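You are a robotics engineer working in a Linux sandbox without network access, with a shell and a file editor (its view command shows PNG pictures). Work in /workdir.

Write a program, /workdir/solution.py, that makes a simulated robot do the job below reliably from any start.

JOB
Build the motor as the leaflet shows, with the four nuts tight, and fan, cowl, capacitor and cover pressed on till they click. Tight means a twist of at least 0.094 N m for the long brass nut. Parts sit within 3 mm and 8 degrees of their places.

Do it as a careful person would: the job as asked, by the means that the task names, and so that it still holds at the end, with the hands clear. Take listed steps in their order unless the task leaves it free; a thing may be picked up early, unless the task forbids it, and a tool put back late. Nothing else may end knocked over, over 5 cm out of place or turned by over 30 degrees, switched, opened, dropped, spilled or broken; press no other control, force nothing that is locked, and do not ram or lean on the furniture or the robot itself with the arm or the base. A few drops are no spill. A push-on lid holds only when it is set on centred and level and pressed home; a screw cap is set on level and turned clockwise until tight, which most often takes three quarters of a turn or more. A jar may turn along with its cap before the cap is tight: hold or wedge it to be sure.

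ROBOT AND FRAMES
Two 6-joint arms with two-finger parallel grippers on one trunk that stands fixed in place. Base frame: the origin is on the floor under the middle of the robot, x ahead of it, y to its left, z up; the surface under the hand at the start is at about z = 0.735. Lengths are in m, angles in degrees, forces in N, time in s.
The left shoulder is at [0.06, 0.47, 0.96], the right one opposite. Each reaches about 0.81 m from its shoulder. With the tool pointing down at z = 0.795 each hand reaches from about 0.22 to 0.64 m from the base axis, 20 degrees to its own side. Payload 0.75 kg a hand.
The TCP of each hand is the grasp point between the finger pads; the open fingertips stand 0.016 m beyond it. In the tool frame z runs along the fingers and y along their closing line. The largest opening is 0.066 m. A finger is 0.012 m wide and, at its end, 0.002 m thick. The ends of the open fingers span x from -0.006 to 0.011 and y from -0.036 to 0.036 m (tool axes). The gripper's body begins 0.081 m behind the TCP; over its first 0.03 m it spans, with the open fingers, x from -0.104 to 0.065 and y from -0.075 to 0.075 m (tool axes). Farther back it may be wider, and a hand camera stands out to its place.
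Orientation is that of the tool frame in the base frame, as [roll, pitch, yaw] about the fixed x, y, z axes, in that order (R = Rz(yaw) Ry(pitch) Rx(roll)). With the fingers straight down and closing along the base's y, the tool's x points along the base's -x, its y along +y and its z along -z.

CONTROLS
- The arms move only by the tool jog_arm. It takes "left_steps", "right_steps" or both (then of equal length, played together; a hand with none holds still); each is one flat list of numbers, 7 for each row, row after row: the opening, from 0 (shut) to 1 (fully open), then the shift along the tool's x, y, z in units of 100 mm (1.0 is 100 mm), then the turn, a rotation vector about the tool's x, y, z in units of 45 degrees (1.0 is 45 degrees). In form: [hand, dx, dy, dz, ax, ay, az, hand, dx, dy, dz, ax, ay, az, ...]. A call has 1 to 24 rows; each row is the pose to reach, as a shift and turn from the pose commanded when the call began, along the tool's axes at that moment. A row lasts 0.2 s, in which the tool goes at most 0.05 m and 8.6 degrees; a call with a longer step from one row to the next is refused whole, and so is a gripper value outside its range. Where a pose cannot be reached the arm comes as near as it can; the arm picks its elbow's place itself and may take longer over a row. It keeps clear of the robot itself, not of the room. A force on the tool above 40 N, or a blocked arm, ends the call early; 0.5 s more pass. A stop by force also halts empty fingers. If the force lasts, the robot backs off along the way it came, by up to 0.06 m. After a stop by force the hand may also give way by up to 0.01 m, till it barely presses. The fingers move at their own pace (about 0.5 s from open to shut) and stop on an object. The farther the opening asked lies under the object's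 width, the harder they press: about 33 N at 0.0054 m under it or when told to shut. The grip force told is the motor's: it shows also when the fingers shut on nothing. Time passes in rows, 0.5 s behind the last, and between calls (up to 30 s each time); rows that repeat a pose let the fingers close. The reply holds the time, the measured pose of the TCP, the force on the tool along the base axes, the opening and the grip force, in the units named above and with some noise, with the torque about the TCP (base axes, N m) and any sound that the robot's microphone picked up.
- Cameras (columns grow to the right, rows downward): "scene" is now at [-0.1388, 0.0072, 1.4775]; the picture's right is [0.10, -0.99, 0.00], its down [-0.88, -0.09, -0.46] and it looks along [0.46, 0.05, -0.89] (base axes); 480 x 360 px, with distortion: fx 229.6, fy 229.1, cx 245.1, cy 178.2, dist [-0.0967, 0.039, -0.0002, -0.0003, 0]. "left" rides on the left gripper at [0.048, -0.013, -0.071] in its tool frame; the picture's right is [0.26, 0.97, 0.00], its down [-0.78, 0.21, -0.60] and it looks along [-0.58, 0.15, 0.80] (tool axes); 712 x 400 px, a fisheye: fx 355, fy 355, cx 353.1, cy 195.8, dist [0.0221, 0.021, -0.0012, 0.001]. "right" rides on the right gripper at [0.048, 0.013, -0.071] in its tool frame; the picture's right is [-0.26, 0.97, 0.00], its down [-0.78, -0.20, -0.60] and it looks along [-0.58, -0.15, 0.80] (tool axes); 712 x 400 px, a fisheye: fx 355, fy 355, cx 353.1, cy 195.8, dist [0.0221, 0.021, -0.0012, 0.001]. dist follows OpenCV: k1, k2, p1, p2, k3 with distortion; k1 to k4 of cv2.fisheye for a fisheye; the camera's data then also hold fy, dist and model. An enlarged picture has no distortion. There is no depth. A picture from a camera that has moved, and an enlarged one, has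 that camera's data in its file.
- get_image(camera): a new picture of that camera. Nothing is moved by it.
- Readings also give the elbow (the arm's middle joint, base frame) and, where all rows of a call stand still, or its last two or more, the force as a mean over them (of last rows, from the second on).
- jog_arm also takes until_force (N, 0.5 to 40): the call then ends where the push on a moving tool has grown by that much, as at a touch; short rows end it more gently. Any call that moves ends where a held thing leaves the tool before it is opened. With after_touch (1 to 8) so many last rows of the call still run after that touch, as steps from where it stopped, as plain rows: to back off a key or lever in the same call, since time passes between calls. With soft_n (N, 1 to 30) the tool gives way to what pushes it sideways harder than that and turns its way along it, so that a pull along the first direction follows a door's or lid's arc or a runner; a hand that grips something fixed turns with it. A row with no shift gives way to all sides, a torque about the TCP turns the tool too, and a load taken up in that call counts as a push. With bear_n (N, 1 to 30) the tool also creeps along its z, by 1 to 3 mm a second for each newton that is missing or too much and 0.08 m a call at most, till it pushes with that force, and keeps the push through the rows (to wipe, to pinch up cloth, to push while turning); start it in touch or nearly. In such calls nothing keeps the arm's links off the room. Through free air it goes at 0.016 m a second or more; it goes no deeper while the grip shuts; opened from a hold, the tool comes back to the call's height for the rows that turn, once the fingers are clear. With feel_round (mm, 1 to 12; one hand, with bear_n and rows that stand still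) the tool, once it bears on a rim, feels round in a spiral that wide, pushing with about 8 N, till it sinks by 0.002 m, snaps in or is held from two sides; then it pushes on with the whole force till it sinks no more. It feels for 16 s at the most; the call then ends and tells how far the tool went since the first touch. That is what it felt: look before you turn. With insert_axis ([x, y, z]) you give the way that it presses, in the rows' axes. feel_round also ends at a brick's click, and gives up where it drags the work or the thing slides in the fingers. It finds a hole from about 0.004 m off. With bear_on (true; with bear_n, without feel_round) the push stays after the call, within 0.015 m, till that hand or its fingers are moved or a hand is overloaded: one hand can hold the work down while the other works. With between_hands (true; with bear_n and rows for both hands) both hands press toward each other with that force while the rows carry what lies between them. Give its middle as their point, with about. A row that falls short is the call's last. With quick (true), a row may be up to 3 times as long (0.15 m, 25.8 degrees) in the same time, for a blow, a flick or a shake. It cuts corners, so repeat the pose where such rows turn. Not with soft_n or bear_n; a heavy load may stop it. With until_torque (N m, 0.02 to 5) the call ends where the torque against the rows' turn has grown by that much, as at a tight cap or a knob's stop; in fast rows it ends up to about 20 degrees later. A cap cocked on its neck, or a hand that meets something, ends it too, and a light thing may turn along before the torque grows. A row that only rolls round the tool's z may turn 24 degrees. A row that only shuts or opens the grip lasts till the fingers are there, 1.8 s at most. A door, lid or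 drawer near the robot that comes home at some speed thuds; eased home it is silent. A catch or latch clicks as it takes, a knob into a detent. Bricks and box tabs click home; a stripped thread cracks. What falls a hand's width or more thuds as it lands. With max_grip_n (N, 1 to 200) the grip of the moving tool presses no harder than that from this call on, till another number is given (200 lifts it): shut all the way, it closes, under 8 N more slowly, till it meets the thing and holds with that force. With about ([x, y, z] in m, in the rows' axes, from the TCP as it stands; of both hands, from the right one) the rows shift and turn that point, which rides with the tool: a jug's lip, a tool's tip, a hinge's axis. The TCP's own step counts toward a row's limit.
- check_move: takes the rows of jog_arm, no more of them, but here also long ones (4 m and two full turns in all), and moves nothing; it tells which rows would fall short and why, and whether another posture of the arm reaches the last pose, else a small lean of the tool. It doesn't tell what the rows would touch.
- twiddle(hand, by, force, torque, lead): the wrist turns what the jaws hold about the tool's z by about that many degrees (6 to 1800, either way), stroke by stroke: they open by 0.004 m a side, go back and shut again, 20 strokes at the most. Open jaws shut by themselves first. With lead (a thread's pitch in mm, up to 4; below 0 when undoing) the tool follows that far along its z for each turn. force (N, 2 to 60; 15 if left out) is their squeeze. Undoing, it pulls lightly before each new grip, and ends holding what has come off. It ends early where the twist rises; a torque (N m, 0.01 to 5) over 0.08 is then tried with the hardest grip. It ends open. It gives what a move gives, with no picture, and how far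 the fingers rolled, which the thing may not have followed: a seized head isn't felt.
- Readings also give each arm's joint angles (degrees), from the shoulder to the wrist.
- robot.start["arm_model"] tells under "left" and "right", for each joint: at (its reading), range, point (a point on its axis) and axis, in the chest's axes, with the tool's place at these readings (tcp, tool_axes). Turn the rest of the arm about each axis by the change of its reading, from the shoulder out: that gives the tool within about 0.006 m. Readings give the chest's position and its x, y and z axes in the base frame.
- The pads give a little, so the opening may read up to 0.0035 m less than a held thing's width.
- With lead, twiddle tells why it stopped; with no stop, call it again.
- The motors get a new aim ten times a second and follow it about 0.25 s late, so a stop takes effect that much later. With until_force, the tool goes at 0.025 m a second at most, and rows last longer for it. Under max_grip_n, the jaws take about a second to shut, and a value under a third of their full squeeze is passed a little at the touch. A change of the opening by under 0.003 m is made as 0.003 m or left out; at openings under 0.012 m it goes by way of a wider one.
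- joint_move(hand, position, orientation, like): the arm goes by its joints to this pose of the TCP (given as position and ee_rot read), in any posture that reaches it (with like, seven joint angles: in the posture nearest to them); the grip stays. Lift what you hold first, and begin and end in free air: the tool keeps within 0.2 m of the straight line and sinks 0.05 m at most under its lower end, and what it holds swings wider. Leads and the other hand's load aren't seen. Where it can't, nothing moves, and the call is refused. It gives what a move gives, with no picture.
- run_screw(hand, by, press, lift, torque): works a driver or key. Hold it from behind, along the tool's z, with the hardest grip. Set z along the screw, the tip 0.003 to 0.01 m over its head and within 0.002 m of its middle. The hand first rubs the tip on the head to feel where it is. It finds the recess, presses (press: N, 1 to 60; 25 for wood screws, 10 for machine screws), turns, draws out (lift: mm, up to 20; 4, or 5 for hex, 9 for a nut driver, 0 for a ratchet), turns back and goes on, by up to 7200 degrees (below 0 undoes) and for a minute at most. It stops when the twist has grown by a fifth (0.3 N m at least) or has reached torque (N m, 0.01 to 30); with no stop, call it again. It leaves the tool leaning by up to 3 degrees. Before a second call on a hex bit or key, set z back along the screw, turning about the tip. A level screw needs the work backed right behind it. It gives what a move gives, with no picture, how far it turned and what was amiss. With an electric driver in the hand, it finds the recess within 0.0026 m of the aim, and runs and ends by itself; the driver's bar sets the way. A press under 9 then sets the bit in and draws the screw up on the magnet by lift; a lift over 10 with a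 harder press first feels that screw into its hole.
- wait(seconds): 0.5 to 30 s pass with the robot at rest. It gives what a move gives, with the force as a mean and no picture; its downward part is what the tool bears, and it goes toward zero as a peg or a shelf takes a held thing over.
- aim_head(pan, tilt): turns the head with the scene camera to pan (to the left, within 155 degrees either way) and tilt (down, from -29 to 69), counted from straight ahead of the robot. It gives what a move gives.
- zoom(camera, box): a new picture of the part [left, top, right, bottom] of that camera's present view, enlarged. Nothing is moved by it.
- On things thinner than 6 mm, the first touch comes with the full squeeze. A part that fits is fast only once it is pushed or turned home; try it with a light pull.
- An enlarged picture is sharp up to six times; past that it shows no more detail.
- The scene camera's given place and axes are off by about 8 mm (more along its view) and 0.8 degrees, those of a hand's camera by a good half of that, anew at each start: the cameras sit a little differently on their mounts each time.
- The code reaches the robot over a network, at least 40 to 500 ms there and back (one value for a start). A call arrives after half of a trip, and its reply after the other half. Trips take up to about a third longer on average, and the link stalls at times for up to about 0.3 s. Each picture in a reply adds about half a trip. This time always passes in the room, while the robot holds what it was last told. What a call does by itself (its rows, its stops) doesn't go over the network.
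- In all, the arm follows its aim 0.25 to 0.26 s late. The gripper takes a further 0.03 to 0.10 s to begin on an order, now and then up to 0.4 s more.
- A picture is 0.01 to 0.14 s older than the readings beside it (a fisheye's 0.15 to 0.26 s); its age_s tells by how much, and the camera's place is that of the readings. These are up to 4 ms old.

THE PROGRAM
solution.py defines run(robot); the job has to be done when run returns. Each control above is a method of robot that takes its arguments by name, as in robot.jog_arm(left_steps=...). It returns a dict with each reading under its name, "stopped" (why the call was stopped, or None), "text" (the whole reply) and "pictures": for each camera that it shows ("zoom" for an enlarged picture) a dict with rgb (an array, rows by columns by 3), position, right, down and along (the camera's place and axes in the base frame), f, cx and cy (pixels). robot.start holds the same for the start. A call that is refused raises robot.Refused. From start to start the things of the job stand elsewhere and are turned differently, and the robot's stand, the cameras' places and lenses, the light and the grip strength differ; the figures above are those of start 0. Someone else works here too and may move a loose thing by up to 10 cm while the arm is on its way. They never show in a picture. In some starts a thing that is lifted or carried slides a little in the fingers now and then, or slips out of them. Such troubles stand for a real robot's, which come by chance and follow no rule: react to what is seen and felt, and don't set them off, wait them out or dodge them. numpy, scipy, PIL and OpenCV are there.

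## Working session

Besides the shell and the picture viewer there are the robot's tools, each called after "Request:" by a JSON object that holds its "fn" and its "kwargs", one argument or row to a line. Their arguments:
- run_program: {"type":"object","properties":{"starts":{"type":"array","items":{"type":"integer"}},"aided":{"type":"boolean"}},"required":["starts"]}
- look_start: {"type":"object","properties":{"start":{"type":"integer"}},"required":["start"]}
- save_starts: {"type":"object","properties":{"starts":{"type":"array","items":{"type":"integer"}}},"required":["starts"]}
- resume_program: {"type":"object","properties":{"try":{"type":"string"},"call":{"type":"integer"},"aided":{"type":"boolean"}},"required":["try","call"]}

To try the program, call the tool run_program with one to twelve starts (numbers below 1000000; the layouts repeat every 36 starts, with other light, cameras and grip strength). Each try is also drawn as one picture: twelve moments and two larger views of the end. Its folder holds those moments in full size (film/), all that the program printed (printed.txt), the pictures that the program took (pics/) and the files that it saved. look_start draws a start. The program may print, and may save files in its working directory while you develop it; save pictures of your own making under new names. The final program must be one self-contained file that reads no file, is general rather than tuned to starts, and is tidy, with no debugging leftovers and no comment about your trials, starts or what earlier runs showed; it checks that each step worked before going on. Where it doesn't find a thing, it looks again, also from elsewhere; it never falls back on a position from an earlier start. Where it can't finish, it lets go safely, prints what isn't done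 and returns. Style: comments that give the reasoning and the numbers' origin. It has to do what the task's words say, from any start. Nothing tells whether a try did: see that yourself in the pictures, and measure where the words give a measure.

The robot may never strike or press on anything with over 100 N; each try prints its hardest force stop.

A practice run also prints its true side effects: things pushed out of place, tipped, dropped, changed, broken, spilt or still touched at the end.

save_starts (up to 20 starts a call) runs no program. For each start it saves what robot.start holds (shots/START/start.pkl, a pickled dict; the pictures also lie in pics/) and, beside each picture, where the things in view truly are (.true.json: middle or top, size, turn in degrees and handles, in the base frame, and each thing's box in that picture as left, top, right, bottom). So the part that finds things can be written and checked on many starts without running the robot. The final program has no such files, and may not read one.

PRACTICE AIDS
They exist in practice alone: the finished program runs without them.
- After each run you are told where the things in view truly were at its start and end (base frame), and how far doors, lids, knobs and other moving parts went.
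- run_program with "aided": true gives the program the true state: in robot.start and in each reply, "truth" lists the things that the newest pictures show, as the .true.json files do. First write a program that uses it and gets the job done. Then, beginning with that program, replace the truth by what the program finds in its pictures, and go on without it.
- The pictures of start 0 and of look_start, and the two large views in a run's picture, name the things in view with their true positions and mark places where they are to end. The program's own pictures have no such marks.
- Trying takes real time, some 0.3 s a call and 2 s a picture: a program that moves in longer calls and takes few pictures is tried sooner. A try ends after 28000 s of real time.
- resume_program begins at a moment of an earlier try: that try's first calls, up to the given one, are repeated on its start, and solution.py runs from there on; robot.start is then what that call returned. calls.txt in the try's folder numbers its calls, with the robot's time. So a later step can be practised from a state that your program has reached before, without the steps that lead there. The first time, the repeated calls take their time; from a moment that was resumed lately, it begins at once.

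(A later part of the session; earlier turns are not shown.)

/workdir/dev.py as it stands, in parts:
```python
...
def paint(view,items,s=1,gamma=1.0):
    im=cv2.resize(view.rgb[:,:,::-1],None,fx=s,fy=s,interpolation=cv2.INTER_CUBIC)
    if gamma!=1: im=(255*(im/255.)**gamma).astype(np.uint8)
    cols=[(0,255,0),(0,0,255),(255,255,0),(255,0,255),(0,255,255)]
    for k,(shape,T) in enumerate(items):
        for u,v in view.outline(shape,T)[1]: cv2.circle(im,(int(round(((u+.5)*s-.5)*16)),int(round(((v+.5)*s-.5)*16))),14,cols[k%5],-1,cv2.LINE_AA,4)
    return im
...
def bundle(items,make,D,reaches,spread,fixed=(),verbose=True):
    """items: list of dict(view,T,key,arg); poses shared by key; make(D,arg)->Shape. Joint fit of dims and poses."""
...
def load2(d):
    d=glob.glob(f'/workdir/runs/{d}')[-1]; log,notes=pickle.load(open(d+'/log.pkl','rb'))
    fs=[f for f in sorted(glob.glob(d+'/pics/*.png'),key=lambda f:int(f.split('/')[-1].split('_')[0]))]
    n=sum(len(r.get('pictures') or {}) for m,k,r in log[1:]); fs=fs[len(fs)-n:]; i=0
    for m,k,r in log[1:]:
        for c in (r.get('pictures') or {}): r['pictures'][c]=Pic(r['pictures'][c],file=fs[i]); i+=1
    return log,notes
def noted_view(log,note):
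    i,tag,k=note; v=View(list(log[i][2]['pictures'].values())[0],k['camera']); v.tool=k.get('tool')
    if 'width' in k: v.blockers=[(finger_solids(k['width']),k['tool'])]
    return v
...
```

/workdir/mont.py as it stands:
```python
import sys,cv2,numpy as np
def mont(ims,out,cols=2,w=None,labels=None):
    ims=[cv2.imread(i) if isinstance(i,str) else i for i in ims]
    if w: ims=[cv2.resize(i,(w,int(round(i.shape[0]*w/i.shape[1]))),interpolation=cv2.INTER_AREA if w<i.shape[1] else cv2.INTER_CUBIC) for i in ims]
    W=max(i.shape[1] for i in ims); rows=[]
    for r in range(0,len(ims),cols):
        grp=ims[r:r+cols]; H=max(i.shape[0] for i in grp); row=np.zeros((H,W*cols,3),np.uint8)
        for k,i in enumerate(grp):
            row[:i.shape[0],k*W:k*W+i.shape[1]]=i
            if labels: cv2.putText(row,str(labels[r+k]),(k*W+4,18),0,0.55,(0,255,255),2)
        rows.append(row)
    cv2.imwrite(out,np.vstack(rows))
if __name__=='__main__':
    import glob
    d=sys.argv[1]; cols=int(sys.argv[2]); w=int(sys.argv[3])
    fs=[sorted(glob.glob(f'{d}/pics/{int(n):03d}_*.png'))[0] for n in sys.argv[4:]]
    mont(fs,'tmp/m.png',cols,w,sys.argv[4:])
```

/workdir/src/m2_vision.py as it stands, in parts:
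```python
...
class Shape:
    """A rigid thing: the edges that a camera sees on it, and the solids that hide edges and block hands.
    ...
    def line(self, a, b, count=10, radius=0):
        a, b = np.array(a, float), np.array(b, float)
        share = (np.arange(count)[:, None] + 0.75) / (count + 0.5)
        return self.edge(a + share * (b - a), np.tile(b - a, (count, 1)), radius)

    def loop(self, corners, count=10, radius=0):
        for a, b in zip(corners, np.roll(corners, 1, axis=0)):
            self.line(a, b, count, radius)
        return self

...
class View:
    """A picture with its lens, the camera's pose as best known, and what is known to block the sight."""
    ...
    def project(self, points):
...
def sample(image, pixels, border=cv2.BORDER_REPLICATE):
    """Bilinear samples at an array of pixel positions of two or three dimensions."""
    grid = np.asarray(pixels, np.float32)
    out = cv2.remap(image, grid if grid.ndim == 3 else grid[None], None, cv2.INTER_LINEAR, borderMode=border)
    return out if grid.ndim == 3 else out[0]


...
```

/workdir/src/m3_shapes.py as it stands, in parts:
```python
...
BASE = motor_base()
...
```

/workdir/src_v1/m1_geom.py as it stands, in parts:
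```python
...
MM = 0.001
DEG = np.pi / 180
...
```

Request:
{"fn": "run_program", "kwargs": {
  "starts": [0,2,3,4,5,6,8,9,10,11,12,13],
  "aided": true
}}

```text
start 0: the program ran to its end; ended at 138 s after 75 calls; force stops 0; side effects: none; picture: runs/017_start0/film.png
truly, at the start (base frame, m): wave spring middle [0.267, 0.21, 0.756], turned -90.0 degrees; small ball bearing middle [0.267, 0.27, 0.757], turned -90.0 degrees; small ball bearing middle [0.267, 0.33, 0.757], turned -90.0 degrees; small stator middle [0.416, 0.22, 0.783], turned 41.0 degrees; small rotor middle [0.416, 0.309, 0.81], turned 132.0 degrees; top end shield middle [0.224, 0.099, 0.759], turned -162.0 degrees; tie rod washer middle [0.262, -0.1, 0.756], turned -90.0 degrees; tie rod washer middle [0.262, -0.148, 0.756], turned -90.0 degrees; tie rod washer middle [0.262, -0.196, 0.756], turned -90.0 degrees; tie rod washer middle [0.262, -0.244, 0.756], turned -90.0 degrees; slinger ring middle [0.477, 0.33, 0.755], turned -90.0 degrees; long brass nut middle [0.312, 0.235, 0.756], turned -49.0 degrees; long brass nut middle [0.384, -0.2, 0.756], turned 6.0 degrees; long brass nut middle [0.493, -0.274, 0.756], turned 135.0 degrees; long brass nut middle [0.309, -0.303, 0.756], turned 55.0 degrees; cooling fan middle [0.544, -0.207, 0.754], turned -161.0 degrees
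truly, at the end (base frame, m): wave spring middle [0.267, 0.21, 0.756], turned -90.0 degrees; small ball bearing middle [0.267, 0.27, 0.757], turned -90.0 degrees; small ball bearing middle [0.267, 0.33, 0.757], turned -90.0 degrees; small stator middle [0.416, 0.22, 0.783], turned 41.0 degrees; small rotor middle [0.416, 0.309, 0.81], turned 132.0 degrees; top end shield middle [0.224, 0.099, 0.759], turned -162.0 degrees; tie rod washer middle [0.262, -0.1, 0.756], turned -90.0 degrees; tie rod washer middle [0.262, -0.148, 0.756], turned -90.0 degrees; tie rod washer middle [0.262, -0.196, 0.756], turned -90.0 degrees; tie rod washer middle [0.262, -0.244, 0.756], turned -90.0 degrees; long brass nut middle [0.312, 0.235, 0.756], turned -49.0 degrees; long brass nut middle [0.384, -0.2, 0.756], turned 6.0 degrees; long brass nut middle [0.493, -0.274, 0.756], turned 135.0 degrees; long brass nut middle [0.309, -0.303, 0.756], turned 55.0 degrees; cooling fan middle [0.544, -0.207, 0.754], turned -161.0 degrees; fan cowl middle [0.443, -0.111, 0.763], turned 177.0 degrees
calls 76 real 212 cpu 6

start 2: the program ran to its end; ended at 124 s after 75 calls; force stops 0; side effects: none; picture: runs/017_start2/film.png
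truly, at the start (base frame, m): wave spring middle [0.367, 0.21, 0.756], turned -90.0 degrees; small ball bearing middle [0.367, 0.27, 0.757], turned -90.0 degrees; small ball bearing middle [0.367, 0.33, 0.757], turned -90.0 degrees; small stator middle [0.512, 0.256, 0.783], turned 65.0 degrees; small rotor middle [0.601, 0.388, 0.81], turned -167.0 degrees; top end shield middle [0.658, 0.029, 0.755], turned -64.0 degrees; tie rod washer middle [0.362, -0.1, 0.756], turned -90.0 degrees; tie rod washer middle [0.362, -0.148, 0.756], turned -90.0 degrees; tie rod washer middle [0.362, -0.196, 0.756], turned -90.0 degrees; tie rod washer middle [0.362, -0.244, 0.756], turned -90.0 degrees; slinger ring middle [0.577, 0.33, 0.755], turned -90.0 degrees; long brass nut middle [0.624, 0.145, 0.756], turned 172.0 degrees; long brass nut middle [0.333, -0.018, 0.756], turned 48.0 degrees; long brass nut middle [0.452, -0.2, 0.756], turned -105.0 degrees; long brass nut middle [0.292, -0.123, 0.742], turned 64.0 degrees; cooling fan middle [0.59, -0.086, 0.754], turned -153.0 degrees
truly, at the end (base frame, m): wave spring middle [0.367, 0.21, 0.756], turned -90.0 degrees; small ball bearing middle [0.367, 0.27, 0.757], turned -90.0 degrees; small ball bearing middle [0.367, 0.33, 0.757], turned -90.0 degrees; small stator middle [0.512, 0.256, 0.783], turned 65.0 degrees; small rotor middle [0.601, 0.388, 0.81], turned -167.0 degrees; top end shield middle [0.658, 0.029, 0.755], turned -64.0 degrees; tie rod washer middle [0.362, -0.1, 0.756], turned -90.0 degrees; tie rod washer middle [0.362, -0.148, 0.756], turned -90.0 degrees; tie rod washer middle [0.362, -0.196, 0.756], turned -90.0 degrees; tie rod washer middle [0.362, -0.244, 0.756], turned -90.0 degrees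; slinger ring middle [0.577, 0.33, 0.755], turned -90.0 degrees; long brass nut middle [0.624, 0.145, 0.756], turned 172.0 degrees; long brass nut middle [0.333, -0.018, 0.756], turned 48.0 degrees; long brass nut middle [0.452, -0.2, 0.756], turned -105.0 degrees; long brass nut middle [0.292, -0.123, 0.742], turned 64.0 degrees; cooling fan middle [0.59, -0.086, 0.754], turned -153.0 degrees
calls 76 real 173 cpu 6

start 3: the program ran to its end; ended at 101 s after 75 calls; force stops 0; side effects: none; picture: runs/017_start3/film.png
truly, at the start (base frame, m): wave spring middle [0.317, 0.26, 0.756], turned -90.0 degrees; small ball bearing middle [0.317, 0.32, 0.757], turned -90.0 degrees; small ball bearing middle [0.317, 0.38, 0.757], turned -90.0 degrees; small stator middle [0.593, 0.017, 0.783], turned -117.0 degrees; small rotor middle [0.387, 0.474, 0.81], turned -90.0 degrees; top end shield middle [0.576, 0.138, 0.759], turned 92.0 degrees; tie rod washer middle [0.312, -0.05, 0.756], turned -90.0 degrees; tie rod washer middle [0.312, -0.098, 0.756], turned -90.0 degrees; tie rod washer middle [0.312, -0.146, 0.756], turned -90.0 degrees; tie rod washer middle [0.312, -0.194, 0.756], turned -90.0 degrees; slinger ring middle [0.527, 0.38, 0.755], turned -90.0 degrees; long brass nut middle [0.386, -0.018, 0.756], turned -151.0 degrees; long brass nut middle [0.52, -0.017, 0.756], turned -61.0 degrees; long brass nut middle [0.259, -0.16, 0.744], turned 103.0 degrees; long brass nut middle [0.328, -0.015, 0.756], turned -105.0 degrees; cooling fan middle [0.296, -0.278, 0.754], turned -138.0 degrees
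truly, at the end (base frame, m): wave spring middle [0.317, 0.26, 0.756], turned -90.0 degrees; small ball bearing middle [0.317, 0.32, 0.757], turned -90.0 degrees; small ball bearing middle [0.317, 0.38, 0.757], turned -90.0 degrees; small stator middle [0.593, 0.017, 0.783], turned -117.0 degrees; small rotor middle [0.387, 0.474, 0.81], turned -90.0 degrees; top end shield middle [0.576, 0.138, 0.759], turned 92.0 degrees; tie rod washer middle [0.312, -0.05, 0.756], turned -90.0 degrees; tie rod washer middle [0.312, -0.098, 0.756], turned -90.0 degrees; tie rod washer middle [0.312, -0.146, 0.756], turned -90.0 degrees; tie rod washer middle [0.312, -0.194, 0.756], turned -90.0 degrees; slinger ring middle [0.527, 0.38, 0.755], turned -90.0 degrees; long brass nut middle [0.386, -0.018, 0.756], turned -151.0 degrees; long brass nut middle [0.52, -0.017, 0.756], turned -61.0 degrees; long brass nut middle [0.259, -0.16, 0.744], turned 103.0 degrees; long brass nut middle [0.328, -0.015, 0.756], turned -105.0 degrees; cooling fan middle [0.296, -0.278, 0.754], turned -138.0 degrees
calls 76 real 184 cpu 6

start 4: the program ran to its end; ended at 94 s after 75 calls; force stops 0; side effects: none; picture: runs/017_start4/film.png
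truly, at the start (base frame, m): wave spring middle [0.417, 0.16, 0.756], turned -90.0 degrees; small ball bearing middle [0.417, 0.22, 0.757], turned -90.0 degrees; small ball bearing middle [0.417, 0.28, 0.757], turned -90.0 degrees; small stator middle [0.66, 0.074, 0.783], turned 40.0 degrees; small rotor middle [0.639, 0.345, 0.81], turned 41.0 degrees; top end shield middle [0.532, 0.181, 0.759], turned -131.0 degrees; tie rod washer middle [0.412, -0.15, 0.756], turned -90.0 degrees; tie rod washer middle [0.412, -0.198, 0.756], turned -90.0 degrees; tie rod washer middle [0.412, -0.246, 0.756], turned -90.0 degrees; tie rod washer middle [0.412, -0.294, 0.756], turned -90.0 degrees; slinger ring middle [0.627, 0.28, 0.755], turned -90.0 degrees; long brass nut middle [0.382, 0.097, 0.756], turned 123.0 degrees; long brass nut middle [0.568, -0.214, 0.756], turned -14.0 degrees; long brass nut middle [0.639, -0.176, 0.756], turned 13.0 degrees; long brass nut middle [0.378, -0.367, 0.756], turned 161.0 degrees; cooling fan middle [0.385, -0.089, 0.754], turned 55.0 degrees
truly, at the end (base frame, m): wave spring middle [0.417, 0.16, 0.756], turned -90.0 degrees; small ball bearing middle [0.417, 0.22, 0.757], turned -90.0 degrees; small ball bearing middle [0.417, 0.28, 0.757], turned -90.0 degrees; small stator middle [0.66, 0.074, 0.783], turned 40.0 degrees; small rotor middle [0.639, 0.345, 0.81], turned 41.0 degrees; top end shield middle [0.532, 0.181, 0.759], turned -131.0 degrees; tie rod washer middle [0.412, -0.15, 0.756], turned -90.0 degrees; tie rod washer middle [0.412, -0.198, 0.756], turned -90.0 degrees; tie rod washer middle [0.412, -0.246, 0.756], turned -90.0 degrees; tie rod washer middle [0.412, -0.294, 0.756], turned -90.0 degrees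; slinger ring middle [0.627, 0.28, 0.755], turned -90.0 degrees; long brass nut middle [0.382, 0.097, 0.756], turned 123.0 degrees; long brass nut middle [0.568, -0.214, 0.756], turned -14.0 degrees; long brass nut middle [0.378, -0.367, 0.756], turned 161.0 degrees; cooling fan middle [0.385, -0.089, 0.754], turned 55.0 degrees; fan cowl middle [0.694, -0.29, 0.763], turned 98.0 degrees
calls 76 real 176 cpu 5

start 5: the program ran to its end; ended at 110 s after 75 calls; force stops 0; side effects: none; picture: runs/017_start5/film.png
truly, at the start (base frame, m): wave spring middle [0.417, 0.11, 0.756], turned -90.0 degrees; small ball bearing middle [0.417, 0.17, 0.757], turned -90.0 degrees; small ball bearing middle [0.417, 0.23, 0.757], turned -90.0 degrees; small stator middle [0.401, 0.052, 0.783], turned -174.0 degrees; small rotor middle [0.638, 0.321, 0.81], turned 45.0 degrees; top end shield middle [0.682, 0.151, 0.759], turned 107.0 degrees; tie rod washer middle [0.412, -0.2, 0.756], turned -90.0 degrees; tie rod washer middle [0.412, -0.248, 0.756], turned -90.0 degrees; tie rod washer middle [0.412, -0.296, 0.756], turned -90.0 degrees; tie rod washer middle [0.412, -0.344, 0.756], turned -90.0 degrees; slinger ring middle [0.627, 0.23, 0.755], turned -90.0 degrees; long brass nut middle [0.666, -0.093, 0.756], turned 40.0 degrees; long brass nut middle [0.533, 0.068, 0.756], turned -24.0 degrees; long brass nut middle [0.351, -0.277, 0.741], turned 66.0 degrees; long brass nut middle [0.446, -0.267, 0.756], turned 135.0 degrees; cooling fan middle [0.407, -0.071, 0.754], turned -42.0 degrees
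truly, at the end (base frame, m): wave spring middle [0.417, 0.11, 0.756], turned -90.0 degrees; small ball bearing middle [0.417, 0.17, 0.757], turned -90.0 degrees; small ball bearing middle [0.417, 0.23, 0.757], turned -90.0 degrees; small stator middle [0.401, 0.052, 0.783], turned -174.0 degrees; small rotor middle [0.638, 0.321, 0.81], turned 45.0 degrees; top end shield middle [0.682, 0.151, 0.759], turned 107.0 degrees; tie rod washer middle [0.412, -0.2, 0.756], turned -90.0 degrees; tie rod washer middle [0.412, -0.248, 0.756], turned -90.0 degrees; tie rod washer middle [0.412, -0.296, 0.756], turned -90.0 degrees; tie rod washer middle [0.412, -0.344, 0.756], turned -90.0 degrees; slinger ring middle [0.627, 0.23, 0.755], turned -90.0 degrees; long brass nut middle [0.666, -0.093, 0.756], turned 40.0 degrees; long brass nut middle [0.533, 0.068, 0.756], turned -24.0 degrees; long brass nut middle [0.351, -0.277, 0.741], turned 66.0 degrees; long brass nut middle [0.446, -0.267, 0.756], turned 135.0 degrees; cooling fan middle [0.407, -0.071, 0.754], turned -42.0 degrees
calls 76 real 183 cpu 6

start 6: the program ran to its end; ended at 104 s after 75 calls; force stops 0; side effects: none; picture: runs/017_start6/film.png
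truly, at the start (base frame, m): wave spring middle [0.367, 0.16, 0.756], turned -90.0 degrees; small ball bearing middle [0.367, 0.22, 0.757], turned -90.0 degrees; small ball bearing middle [0.367, 0.28, 0.757], turned -90.0 degrees; small stator middle [0.665, 0.012, 0.779], turned 87.0 degrees; small rotor middle [0.63, 0.361, 0.81], turned -176.0 degrees; top end shield middle [0.632, 0.18, 0.759], turned -56.0 degrees; tie rod washer middle [0.362, -0.15, 0.756], turned -90.0 degrees; tie rod washer middle [0.362, -0.198, 0.756], turned -90.0 degrees; tie rod washer middle [0.362, -0.246, 0.756], turned -90.0 degrees; tie rod washer middle [0.362, -0.294, 0.756], turned -90.0 degrees; slinger ring middle [0.577, 0.28, 0.755], turned -90.0 degrees; long brass nut middle [0.335, -0.026, 0.756], turned 38.0 degrees; long brass nut middle [0.294, -0.064, 0.741], turned 132.0 degrees; long brass nut middle [0.636, -0.219, 0.756], turned 172.0 degrees; cooling fan middle [0.531, -0.262, 0.754], turned -110.0 degrees; fan cowl middle [0.427, -0.362, 0.763], turned -68.0 degrees
truly, at the end (base frame, m): wave spring middle [0.367, 0.16, 0.756], turned -90.0 degrees; small ball bearing middle [0.367, 0.22, 0.757], turned -90.0 degrees; small ball bearing middle [0.367, 0.28, 0.757], turned -90.0 degrees; small stator middle [0.665, 0.012, 0.779], turned 87.0 degrees; small rotor middle [0.63, 0.361, 0.81], turned -176.0 degrees; top end shield middle [0.632, 0.18, 0.759], turned -56.0 degrees; tie rod washer middle [0.362, -0.15, 0.756], turned -90.0 degrees; tie rod washer middle [0.362, -0.198, 0.756], turned -90.0 degrees; tie rod washer middle [0.362, -0.246, 0.756], turned -90.0 degrees; tie rod washer middle [0.362, -0.294, 0.756], turned -90.0 degrees; slinger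 ring middle [0.577, 0.28, 0.755], turned -90.0 degrees; long brass nut middle [0.335, -0.026, 0.756], turned 38.0 degrees; long brass nut middle [0.575, -0.029, 0.756], turned -64.0 degrees; long brass nut middle [0.294, -0.064, 0.741], turned 132.0 degrees; cooling fan middle [0.531, -0.262, 0.754], turned -110.0 degrees; fan cowl middle [0.427, -0.362, 0.763], turned -68.0 degrees
calls 76 real 162 cpu 5

start 8: the program ran to its end; ended at 92 s after 75 calls; force stops 0; side effects: none; picture: runs/017_start8/film.png
truly, at the start (base frame, m): wave spring middle [0.317, 0.16, 0.756], turned -90.0 degrees; small ball bearing middle [0.317, 0.22, 0.757], turned -90.0 degrees; small ball bearing middle [0.317, 0.28, 0.757], turned -90.0 degrees; small stator middle [0.474, 0.2, 0.783], turned 100.0 degrees; small rotor middle [0.457, 0.305, 0.81], turned -155.0 degrees; top end shield middle [0.609, 0.213, 0.755], turned 168.0 degrees; tie rod washer middle [0.312, -0.15, 0.756], turned -90.0 degrees; tie rod washer middle [0.312, -0.198, 0.756], turned -90.0 degrees; tie rod washer middle [0.312, -0.246, 0.756], turned -90.0 degrees; tie rod washer middle [0.312, -0.294, 0.756], turned -90.0 degrees; slinger ring middle [0.527, 0.28, 0.755], turned -90.0 degrees; long brass nut middle [0.259, -0.336, 0.744], turned -105.0 degrees; long brass nut middle [0.437, -0.121, 0.756], turned 120.0 degrees; long brass nut middle [0.279, 0.003, 0.756], turned -96.0 degrees; long brass nut middle [0.45, -0.238, 0.756], turned -164.0 degrees; cooling fan middle [0.582, 0.028, 0.754], turned 43.0 degrees
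truly, at the end (base frame, m): wave spring middle [0.317, 0.16, 0.756], turned -90.0 degrees; small ball bearing middle [0.317, 0.22, 0.757], turned -90.0 degrees; small ball bearing middle [0.317, 0.28, 0.757], turned -90.0 degrees; small stator middle [0.474, 0.2, 0.783], turned 100.0 degrees; small rotor middle [0.457, 0.305, 0.81], turned -155.0 degrees; top end shield middle [0.609, 0.213, 0.755], turned 168.0 degrees; tie rod washer middle [0.312, -0.15, 0.756], turned -90.0 degrees; tie rod washer middle [0.312, -0.198, 0.756], turned -90.0 degrees; tie rod washer middle [0.312, -0.246, 0.756], turned -90.0 degrees; tie rod washer middle [0.312, -0.294, 0.756], turned -90.0 degrees; slinger ring middle [0.527, 0.28, 0.755], turned -90.0 degrees; long brass nut middle [0.259, -0.336, 0.744], turned -105.0 degrees; long brass nut middle [0.437, -0.121, 0.756], turned 120.0 degrees; long brass nut middle [0.279, 0.003, 0.756], turned -96.0 degrees; long brass nut middle [0.45, -0.238, 0.756], turned -164.0 degrees; cooling fan middle [0.582, 0.028, 0.754], turned 43.0 degrees
calls 76 real 173 cpu 6

start 9: the program ran to its end; ended at 100 s after 75 calls; force stops 0; side effects: none; picture: runs/017_start9/film.png
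truly, at the start (base frame, m): wave spring middle [0.417, 0.11, 0.756], turned -90.0 degrees; small ball bearing middle [0.417, 0.17, 0.757], turned -90.0 degrees; small ball bearing middle [0.417, 0.23, 0.757], turned -90.0 degrees; small stator middle [0.691, 0.046, 0.783], turned 91.0 degrees; small rotor middle [0.448, 0.304, 0.81], turned 59.0 degrees; top end shield middle [0.566, 0.128, 0.759], turned 120.0 degrees; tie rod washer middle [0.412, -0.2, 0.756], turned -90.0 degrees; tie rod washer middle [0.412, -0.248, 0.756], turned -90.0 degrees; tie rod washer middle [0.412, -0.296, 0.756], turned -90.0 degrees; tie rod washer middle [0.412, -0.344, 0.756], turned -90.0 degrees; slinger ring middle [0.627, 0.23, 0.755], turned -90.0 degrees; long brass nut middle [0.69, -0.337, 0.756], turned 32.0 degrees; long brass nut middle [0.531, -0.191, 0.756], turned 136.0 degrees; long brass nut middle [0.415, -0.138, 0.756], turned 170.0 degrees; long brass nut middle [0.497, -0.174, 0.756], turned 95.0 degrees; cooling fan middle [0.666, -0.148, 0.754], turned 55.0 degrees
truly, at the end (base frame, m): wave spring middle [0.417, 0.11, 0.756], turned -90.0 degrees; small ball bearing middle [0.417, 0.17, 0.757], turned -90.0 degrees; small ball bearing middle [0.417, 0.23, 0.757], turned -90.0 degrees; small stator middle [0.691, 0.046, 0.783], turned 91.0 degrees; small rotor middle [0.448, 0.304, 0.81], turned 59.0 degrees; top end shield middle [0.566, 0.128, 0.759], turned 120.0 degrees; tie rod washer middle [0.412, -0.2, 0.756], turned -90.0 degrees; tie rod washer middle [0.412, -0.248, 0.756], turned -90.0 degrees; tie rod washer middle [0.412, -0.296, 0.756], turned -90.0 degrees; tie rod washer middle [0.412, -0.344, 0.756], turned -90.0 degrees; slinger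 ring middle [0.627, 0.23, 0.755], turned -90.0 degrees; long brass nut middle [0.69, -0.337, 0.756], turned 32.0 degrees; long brass nut middle [0.531, -0.191, 0.756], turned 136.0 degrees; long brass nut middle [0.415, -0.138, 0.756], turned 170.0 degrees; long brass nut middle [0.497, -0.174, 0.756], turned 95.0 degrees; cooling fan middle [0.666, -0.148, 0.754], turned 55.0 degrees
calls 76 real 182 cpu 5

start 10: the program ran to its end; ended at 102 s after 75 calls; force stops 0; side effects: none; picture: runs/017_start10/film.png
truly, at the start (base frame, m): wave spring middle [0.367, 0.21, 0.756], turned -90.0 degrees; small ball bearing middle [0.367, 0.27, 0.757], turned -90.0 degrees; small ball bearing middle [0.367, 0.33, 0.757], turned -90.0 degrees; small stator middle [0.362, -0.001, 0.783], turned 30.0 degrees; small rotor middle [0.553, 0.408, 0.81], turned 97.0 degrees; top end shield middle [0.602, 0.165, 0.759], turned -113.0 degrees; tie rod washer middle [0.362, -0.1, 0.756], turned -90.0 degrees; tie rod washer middle [0.362, -0.148, 0.756], turned -90.0 degrees; tie rod washer middle [0.362, -0.196, 0.756], turned -90.0 degrees; tie rod washer middle [0.362, -0.244, 0.756], turned -90.0 degrees; slinger ring middle [0.577, 0.33, 0.755], turned -90.0 degrees; long brass nut middle [0.405, 0.198, 0.756], turned 65.0 degrees; long brass nut middle [0.32, 0.065, 0.756], turned -50.0 degrees; long brass nut middle [0.32, -0.215, 0.756], turned 97.0 degrees; cooling fan middle [0.472, -0.139, 0.754], turned -102.0 degrees; fan cowl middle [0.577, -0.168, 0.763], turned -23.0 degrees
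truly, at the end (base frame, m): wave spring middle [0.367, 0.21, 0.756], turned -90.0 degrees; small ball bearing middle [0.367, 0.27, 0.757], turned -90.0 degrees; small ball bearing middle [0.367, 0.33, 0.757], turned -90.0 degrees; small stator middle [0.362, -0.001, 0.783], turned 30.0 degrees; small rotor middle [0.553, 0.408, 0.81], turned 97.0 degrees; top end shield middle [0.602, 0.165, 0.759], turned -113.0 degrees; tie rod washer middle [0.362, -0.1, 0.756], turned -90.0 degrees; tie rod washer middle [0.362, -0.148, 0.756], turned -90.0 degrees; tie rod washer middle [0.362, -0.196, 0.756], turned -90.0 degrees; tie rod washer middle [0.362, -0.244, 0.756], turned -90.0 degrees; slinger ring middle [0.577, 0.33, 0.755], turned -90.0 degrees; long brass nut middle [0.405, 0.198, 0.756], turned 65.0 degrees; long brass nut middle [0.596, 0.091, 0.756], turned -21.0 degrees; long brass nut middle [0.32, 0.065, 0.756], turned -50.0 degrees; long brass nut middle [0.32, -0.215, 0.756], turned 97.0 degrees; cooling fan middle [0.472, -0.139, 0.754], turned -102.0 degrees
calls 76 real 165 cpu 5

start 11: the program ran to its end; ended at 114 s after 75 calls; force stops 0; side effects: none; picture: runs/017_start11/film.png
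truly, at the start (base frame, m): wave spring middle [0.317, 0.21, 0.756], turned -90.0 degrees; small ball bearing middle [0.317, 0.27, 0.757], turned -90.0 degrees; small ball bearing middle [0.317, 0.33, 0.757], turned -90.0 degrees; small stator middle [0.521, 0.22, 0.783], turned -53.0 degrees; small rotor middle [0.316, 0.416, 0.81], turned -98.0 degrees; top end shield middle [0.571, 0.111, 0.759], turned 105.0 degrees; tie rod washer middle [0.312, -0.1, 0.756], turned -90.0 degrees; tie rod washer middle [0.312, -0.148, 0.756], turned -90.0 degrees; tie rod washer middle [0.312, -0.196, 0.756], turned -90.0 degrees; tie rod washer middle [0.312, -0.244, 0.756], turned -90.0 degrees; slinger ring middle [0.527, 0.33, 0.755], turned -90.0 degrees; long brass nut middle [0.308, 0.094, 0.756], turned -168.0 degrees; long brass nut middle [0.242, -0.326, 0.742], turned 118.0 degrees; long brass nut middle [0.376, -0.304, 0.756], turned -66.0 degrees; cooling fan middle [0.569, -0.133, 0.754], turned -179.0 degrees; fan cowl middle [0.566, -0.27, 0.763], turned -122.0 degrees
truly, at the end (base frame, m): wave spring middle [0.317, 0.21, 0.756], turned -90.0 degrees; small ball bearing middle [0.317, 0.27, 0.757], turned -90.0 degrees; small ball bearing middle [0.317, 0.33, 0.757], turned -90.0 degrees; small stator middle [0.521, 0.22, 0.783], turned -53.0 degrees; small rotor middle [0.316, 0.416, 0.81], turned -98.0 degrees; top end shield middle [0.571, 0.111, 0.759], turned 105.0 degrees; tie rod washer middle [0.312, -0.1, 0.756], turned -90.0 degrees; tie rod washer middle [0.312, -0.148, 0.756], turned -90.0 degrees; tie rod washer middle [0.312, -0.196, 0.756], turned -90.0 degrees; tie rod washer middle [0.312, -0.244, 0.756], turned -90.0 degrees;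 slinger ring middle [0.527, 0.33, 0.755], turned -90.0 degrees; long brass nut middle [0.308, 0.094, 0.756], turned -168.0 degrees; long brass nut middle [0.242, -0.326, 0.742], turned 118.0 degrees; long brass nut middle [0.376, -0.304, 0.756], turned -66.0 degrees; long brass nut middle [0.55, 0.005, 0.756], turned 113.0 degrees; cooling fan middle [0.569, -0.133, 0.754], turned -179.0 degrees
calls 76 real 172 cpu 6

start 12: the program ran to its end; ended at 103 s after 75 calls; force stops 0; side effects: none; picture: runs/017_start12/film.png
truly, at the start (base frame, m): wave spring middle [0.367, 0.11, 0.756], turned -90.0 degrees; small ball bearing middle [0.367, 0.17, 0.757], turned -90.0 degrees; small ball bearing middle [0.367, 0.23, 0.757], turned -90.0 degrees; small stator middle [0.328, 0.0, 0.783], turned 9.0 degrees; small rotor middle [0.437, 0.298, 0.81], turned -7.0 degrees; top end shield middle [0.46, 0.113, 0.759], turned -16.0 degrees; tie rod washer middle [0.362, -0.2, 0.756], turned -90.0 degrees; tie rod washer middle [0.362, -0.248, 0.756], turned -90.0 degrees; tie rod washer middle [0.362, -0.296, 0.756], turned -90.0 degrees; tie rod washer middle [0.362, -0.344, 0.756], turned -90.0 degrees; slinger ring middle [0.577, 0.23, 0.755], turned -90.0 degrees; long brass nut middle [0.341, 0.069, 0.756], turned 166.0 degrees; long brass nut middle [0.363, -0.17, 0.756], turned -17.0 degrees; long brass nut middle [0.443, -0.34, 0.756], turned -147.0 degrees; long brass nut middle [0.616, -0.381, 0.756], turned -128.0 degrees; cooling fan middle [0.651, -0.234, 0.753], turned -124.0 degrees
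truly, at the end (base frame, m): wave spring middle [0.367, 0.11, 0.756], turned -90.0 degrees; small ball bearing middle [0.367, 0.17, 0.757], turned -90.0 degrees; small ball bearing middle [0.367, 0.23, 0.757], turned -90.0 degrees; small stator middle [0.328, 0.0, 0.783], turned 9.0 degrees; small rotor middle [0.437, 0.298, 0.81], turned -7.0 degrees; top end shield middle [0.46, 0.113, 0.759], turned -16.0 degrees; tie rod washer middle [0.362, -0.2, 0.756], turned -90.0 degrees; tie rod washer middle [0.362, -0.248, 0.756], turned -90.0 degrees; tie rod washer middle [0.362, -0.296, 0.756], turned -90.0 degrees; tie rod washer middle [0.362, -0.344, 0.756], turned -90.0 degrees; slinger ring middle [0.577, 0.23, 0.755], turned -90.0 degrees; long brass nut middle [0.341, 0.069, 0.756], turned 166.0 degrees; long brass nut middle [0.363, -0.17, 0.756], turned -17.0 degrees; long brass nut middle [0.443, -0.34, 0.756], turned -147.0 degrees; long brass nut middle [0.616, -0.381, 0.756], turned -128.0 degrees; cooling fan middle [0.651, -0.234, 0.753], turned -124.0 degrees
calls 76 real 179 cpu 5

start 13: the program ran to its end; ended at 95 s after 75 calls; force stops 0; side effects: none; picture: runs/017_start13/film.png
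truly, at the start (base frame, m): wave spring middle [0.367, 0.11, 0.756], turned -90.0 degrees; small ball bearing middle [0.367, 0.17, 0.757], turned -90.0 degrees; small ball bearing middle [0.367, 0.23, 0.757], turned -90.0 degrees; small stator middle [0.639, 0.207, 0.783], turned -11.0 degrees; small rotor middle [0.523, 0.258, 0.81], turned 13.0 degrees; top end shield middle [0.637, 0.014, 0.759], turned -40.0 degrees; tie rod washer middle [0.362, -0.2, 0.756], turned -90.0 degrees; tie rod washer middle [0.362, -0.248, 0.756], turned -90.0 degrees; tie rod washer middle [0.362, -0.296, 0.756], turned -90.0 degrees; tie rod washer middle [0.362, -0.344, 0.756], turned -90.0 degrees; slinger ring middle [0.577, 0.23, 0.755], turned -90.0 degrees; long brass nut middle [0.369, -0.373, 0.756], turned 32.0 degrees; long brass nut middle [0.307, -0.198, 0.744], turned 61.0 degrees; long brass nut middle [0.333, -0.35, 0.756], turned -82.0 degrees; long brass nut middle [0.655, -0.15, 0.744], turned -173.0 degrees; cooling fan middle [0.511, -0.19, 0.754], turned -80.0 degrees
truly, at the end (base frame, m): wave spring middle [0.367, 0.11, 0.756], turned -90.0 degrees; small ball bearing middle [0.367, 0.17, 0.757], turned -90.0 degrees; small ball bearing middle [0.367, 0.23, 0.757], turned -90.0 degrees; small stator middle [0.639, 0.207, 0.783], turned -11.0 degrees; small rotor middle [0.523, 0.258, 0.81], turned 13.0 degrees; top end shield middle [0.637, 0.014, 0.759], turned -40.0 degrees; tie rod washer middle [0.362, -0.2, 0.756], turned -90.0 degrees; tie rod washer middle [0.362, -0.248, 0.756], turned -90.0 degrees; tie rod washer middle [0.362, -0.296, 0.756], turned -90.0 degrees; tie rod washer middle [0.362, -0.344, 0.756], turned -90.0 degrees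; slinger ring middle [0.577, 0.23, 0.755], turned -90.0 degrees; long brass nut middle [0.369, -0.373, 0.756], turned 32.0 degrees; long brass nut middle [0.307, -0.198, 0.744], turned 61.0 degrees; long brass nut middle [0.333, -0.35, 0.756], turned -82.0 degrees; long brass nut middle [0.655, -0.15, 0.744], turned -173.0 degrees; cooling fan middle [0.511, -0.19, 0.754], turned -80.0 degrees
calls 76 real 173 cpu 5
```

```bash
cd /workdir; cat > surv.py <<'E'
from dev import *
STARTS=[0,2,3,4,5,6,8,9,10,11,12,13]
def data(s):
    log,notes=load2(f'017_start{s}'); D={'scene':[],'hand':[]}
    for n in notes:
        if n[1]=='M': D['M']=n[2]['M']
        if n[1] in('whole','base','scene'):
            v=View(list(log[n[0]][2]['pictures'].values())[0])
            if n[1]=='scene': D['scene'].append(v)
            else: D[n[1]]=v
        if n[1]=='hand': D['hand'].append(noted_view(log,n))
    D['truth']=log[0][2]['truth']; D['log']=log
    return D
E
python3 - <<'E'
from surv import *
ims=[]
for s in STARTS:
    D=data(s); M=D['M']; 
    # top-down mosaic from the scene zooms at z=8mm
    xs=np.arange(260,-250,-1.6)*MM; ys=np.arange(520,-520,-1.6)*MM
    P=np.stack([*np.meshgrid(xs,ys,indexing='ij'),np.full((len(xs),len(ys)),.008)],-1).reshape(-1,3)+M
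    out=np.zeros((len(P),3),np.uint8); best=np.full(len(P),1e9)
    for v in D['scene']:
        uv=v.project(P); d=np.abs(uv-240).max(1); ok=(d<240)&(d<best); best[ok]=d[ok]
        out[ok]=sample(cv2.GaussianBlur(v.rgb,(0,0),.7),uv.reshape(len(xs),len(ys),2)).reshape(-1,3)[ok]
    ims.append(out.reshape(len(xs),len(ys),3)[:,:,::-1].copy())
mont(ims,'tmp/m.png',3,650,[str(s) for s in STARTS])
E
```

```text
(no output)
```

View /workdir/tmp/m.png

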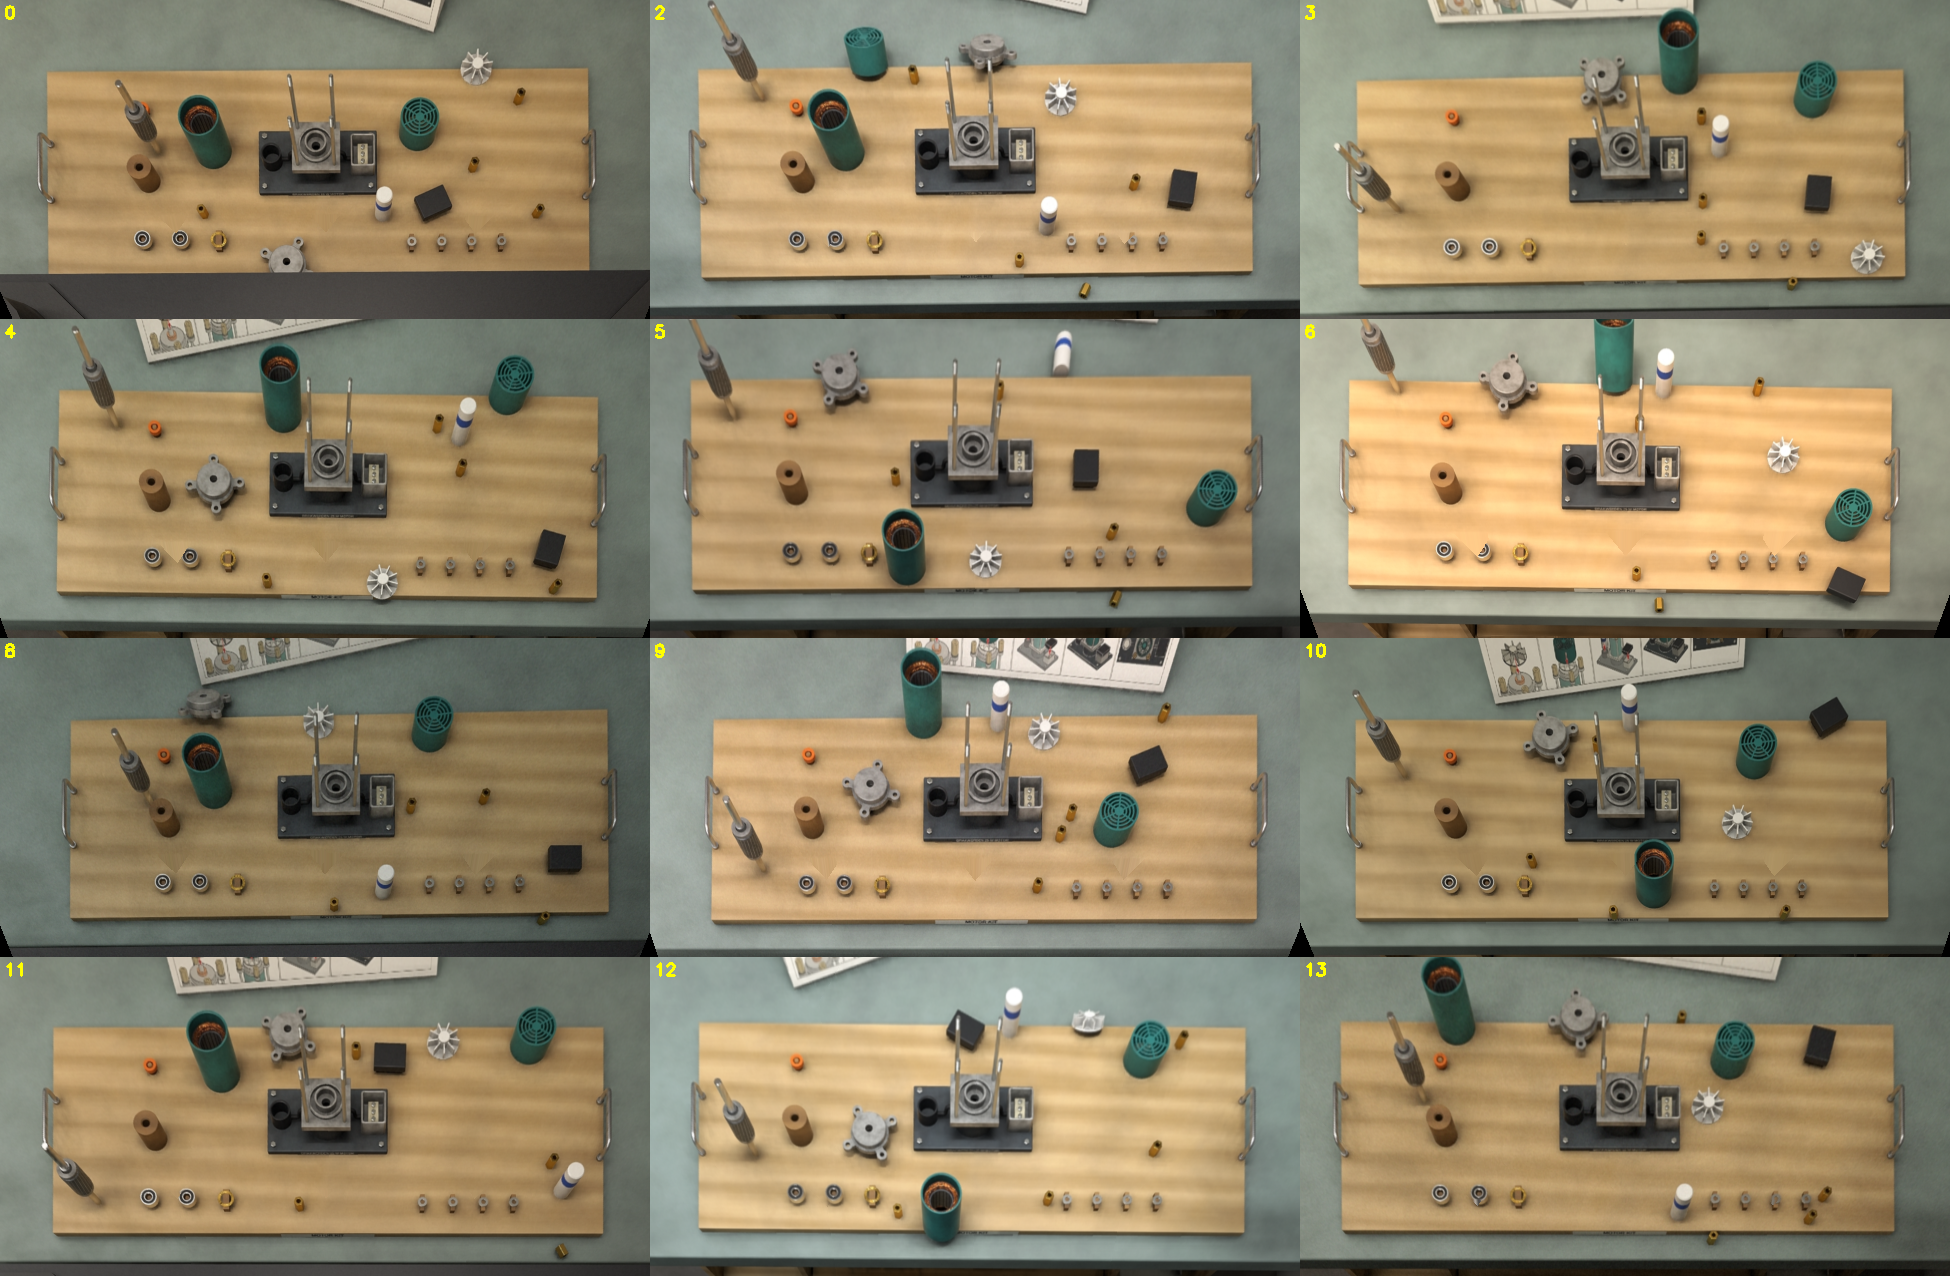

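```bash
cd /workdir; python3 - <<'E'
from surv import *
def tray(D,arg=None): 
    return Shape().loop([(D['x1'],D['y'],0),(D['x0'],D['y'],0),(D['x0'],-D['y'],0),(D['x1'],-D['y'],0)],120)
items=[]
for s in (3,4,9,11,12):
    for v in data(s)['hand']: items.append(dict(view=v,T=np.eye(4),key=s))
D,T=bundle(items,tray,dict(x0=-180,x1=155,y=450),np.array([8,6,4,3,2,1.5,1])*MM,np.array([.3*MM]*3+[.03*DEG]*3))
d=data(12); ims=[paint(v,[(tray(D),np.eye(4)),(BASE,np.eye(4))],gamma=.8) for v in d['hand']]
mont(ims,'tmp/m.png',4,450,[str(i) for i in range(8)])
E
```

```text
med res mm 0.3065625148180904 {'x0': '-175.05~0.13', 'x1': '154.49~0.15', 'y': '443.50~0.03'}
```

View /workdir/tmp/m.png

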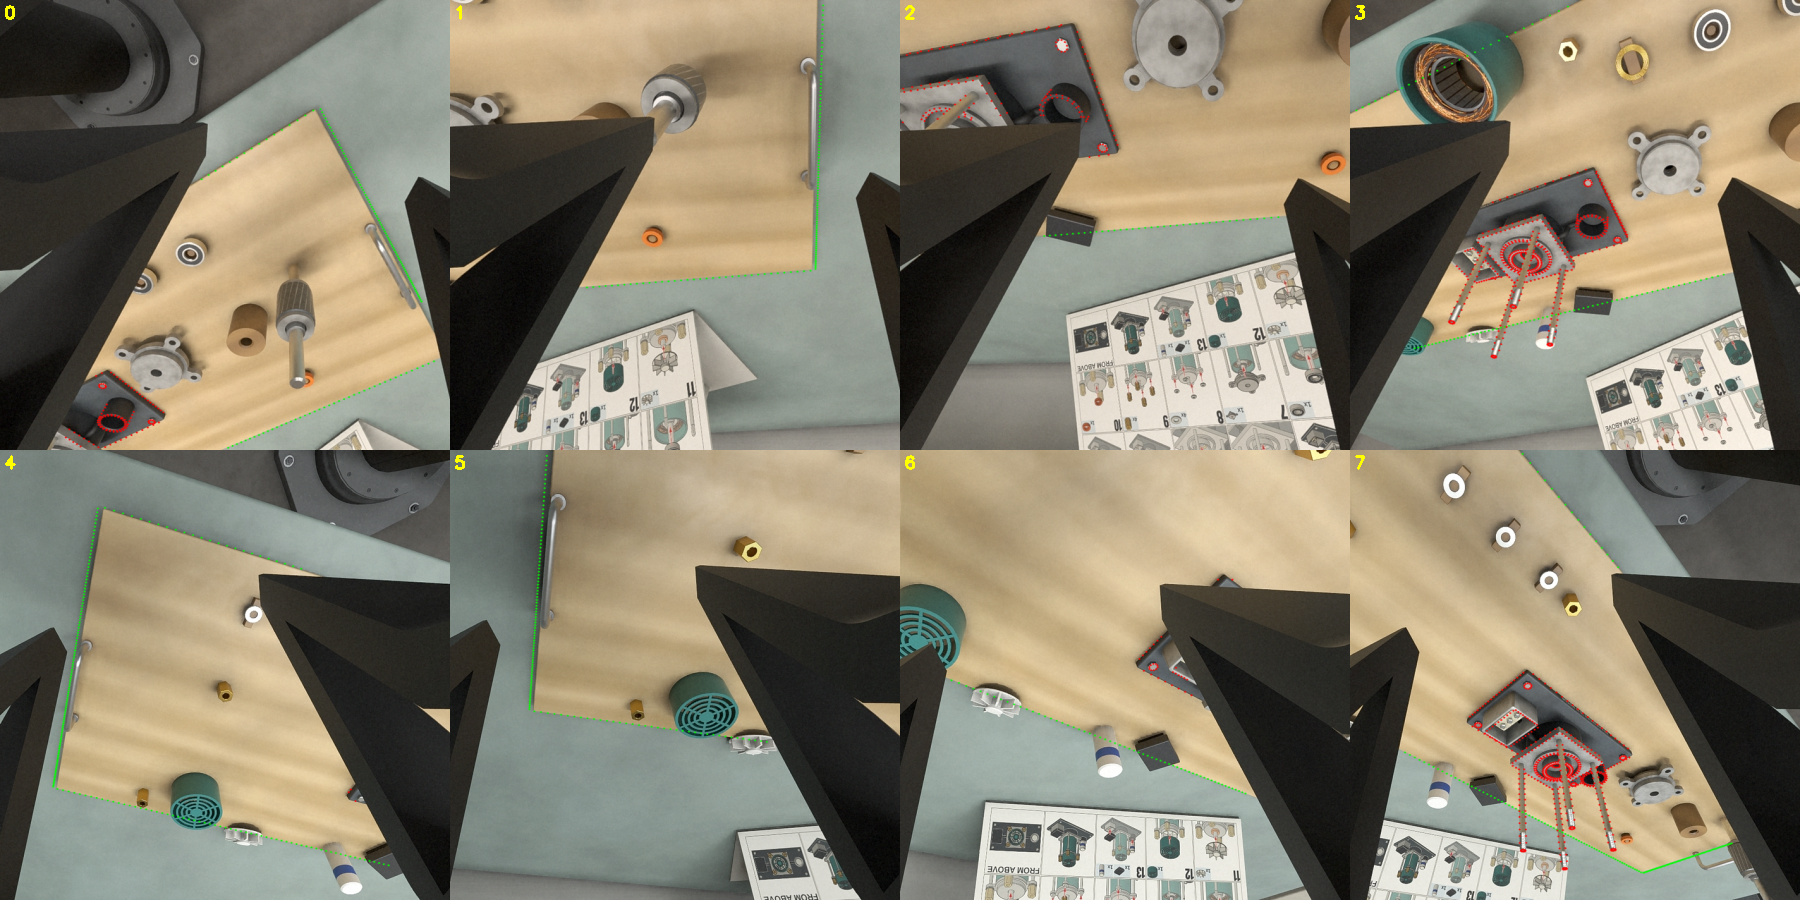

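```bash
cd /workdir; python3 - <<'E'
from surv import *
def tray(D,arg=None): 
    return Shape().loop([(D['x1'],D['y'],0),(D['x0'],D['y'],0),(D['x0'],-D['y'],0),(D['x1'],-D['y'],0)],120)
def handle(D,arg=None):
    S=Shape()
    for s in (1,-1):
        S.line((D['c']-D['h']+6,s*D['y'],D['z']),(D['c']+D['h']-6,s*D['y'],D['z']),40,D['r'])
        for e in (1,-1): S.line((D['c']+e*D['h'],s*D['y'],4),(D['c']+e*D['h'],s*D['y'],D['z']-6),10,D['r'])
    return S
items=[]
for s in (3,4,9,11,12,13):
    for v in data(s)['hand']: items.append(dict(view=v,T=np.eye(4),key=s))
D,T=bundle(items,tray,dict(x0=-175,x1=155,y=440),np.array([2,1.5,1,1])*MM,np.array([.3*MM]*3+[.03*DEG]*3))
H,T=bundle(items,handle,dict(c=-10,h=55,y=428,z=30,r=4),np.array([8,6,5,4,3,2,1.5,1,1])*MM,np.array([.3*MM]*3+[.03*DEG]*3))
E
sed -i 's/^TRAY, TABLE = .*/TRAY, TABLE = ((-175, -440), (155, 440)), -12 * MM/' src/m3_shapes.py
```

```text
med res mm 0.21961402566408053 {'x0': '-174.70~0.12', 'x1': '154.08~0.13', 'y': '439.11~0.02'}
med res mm 0.3589605852475538 {'c': '-10.50~0.13', 'h': '49.77~0.05', 'y': '431.12~0.02', 'z': '29.10~0.14', 'r': '1.39~0.01'}
```

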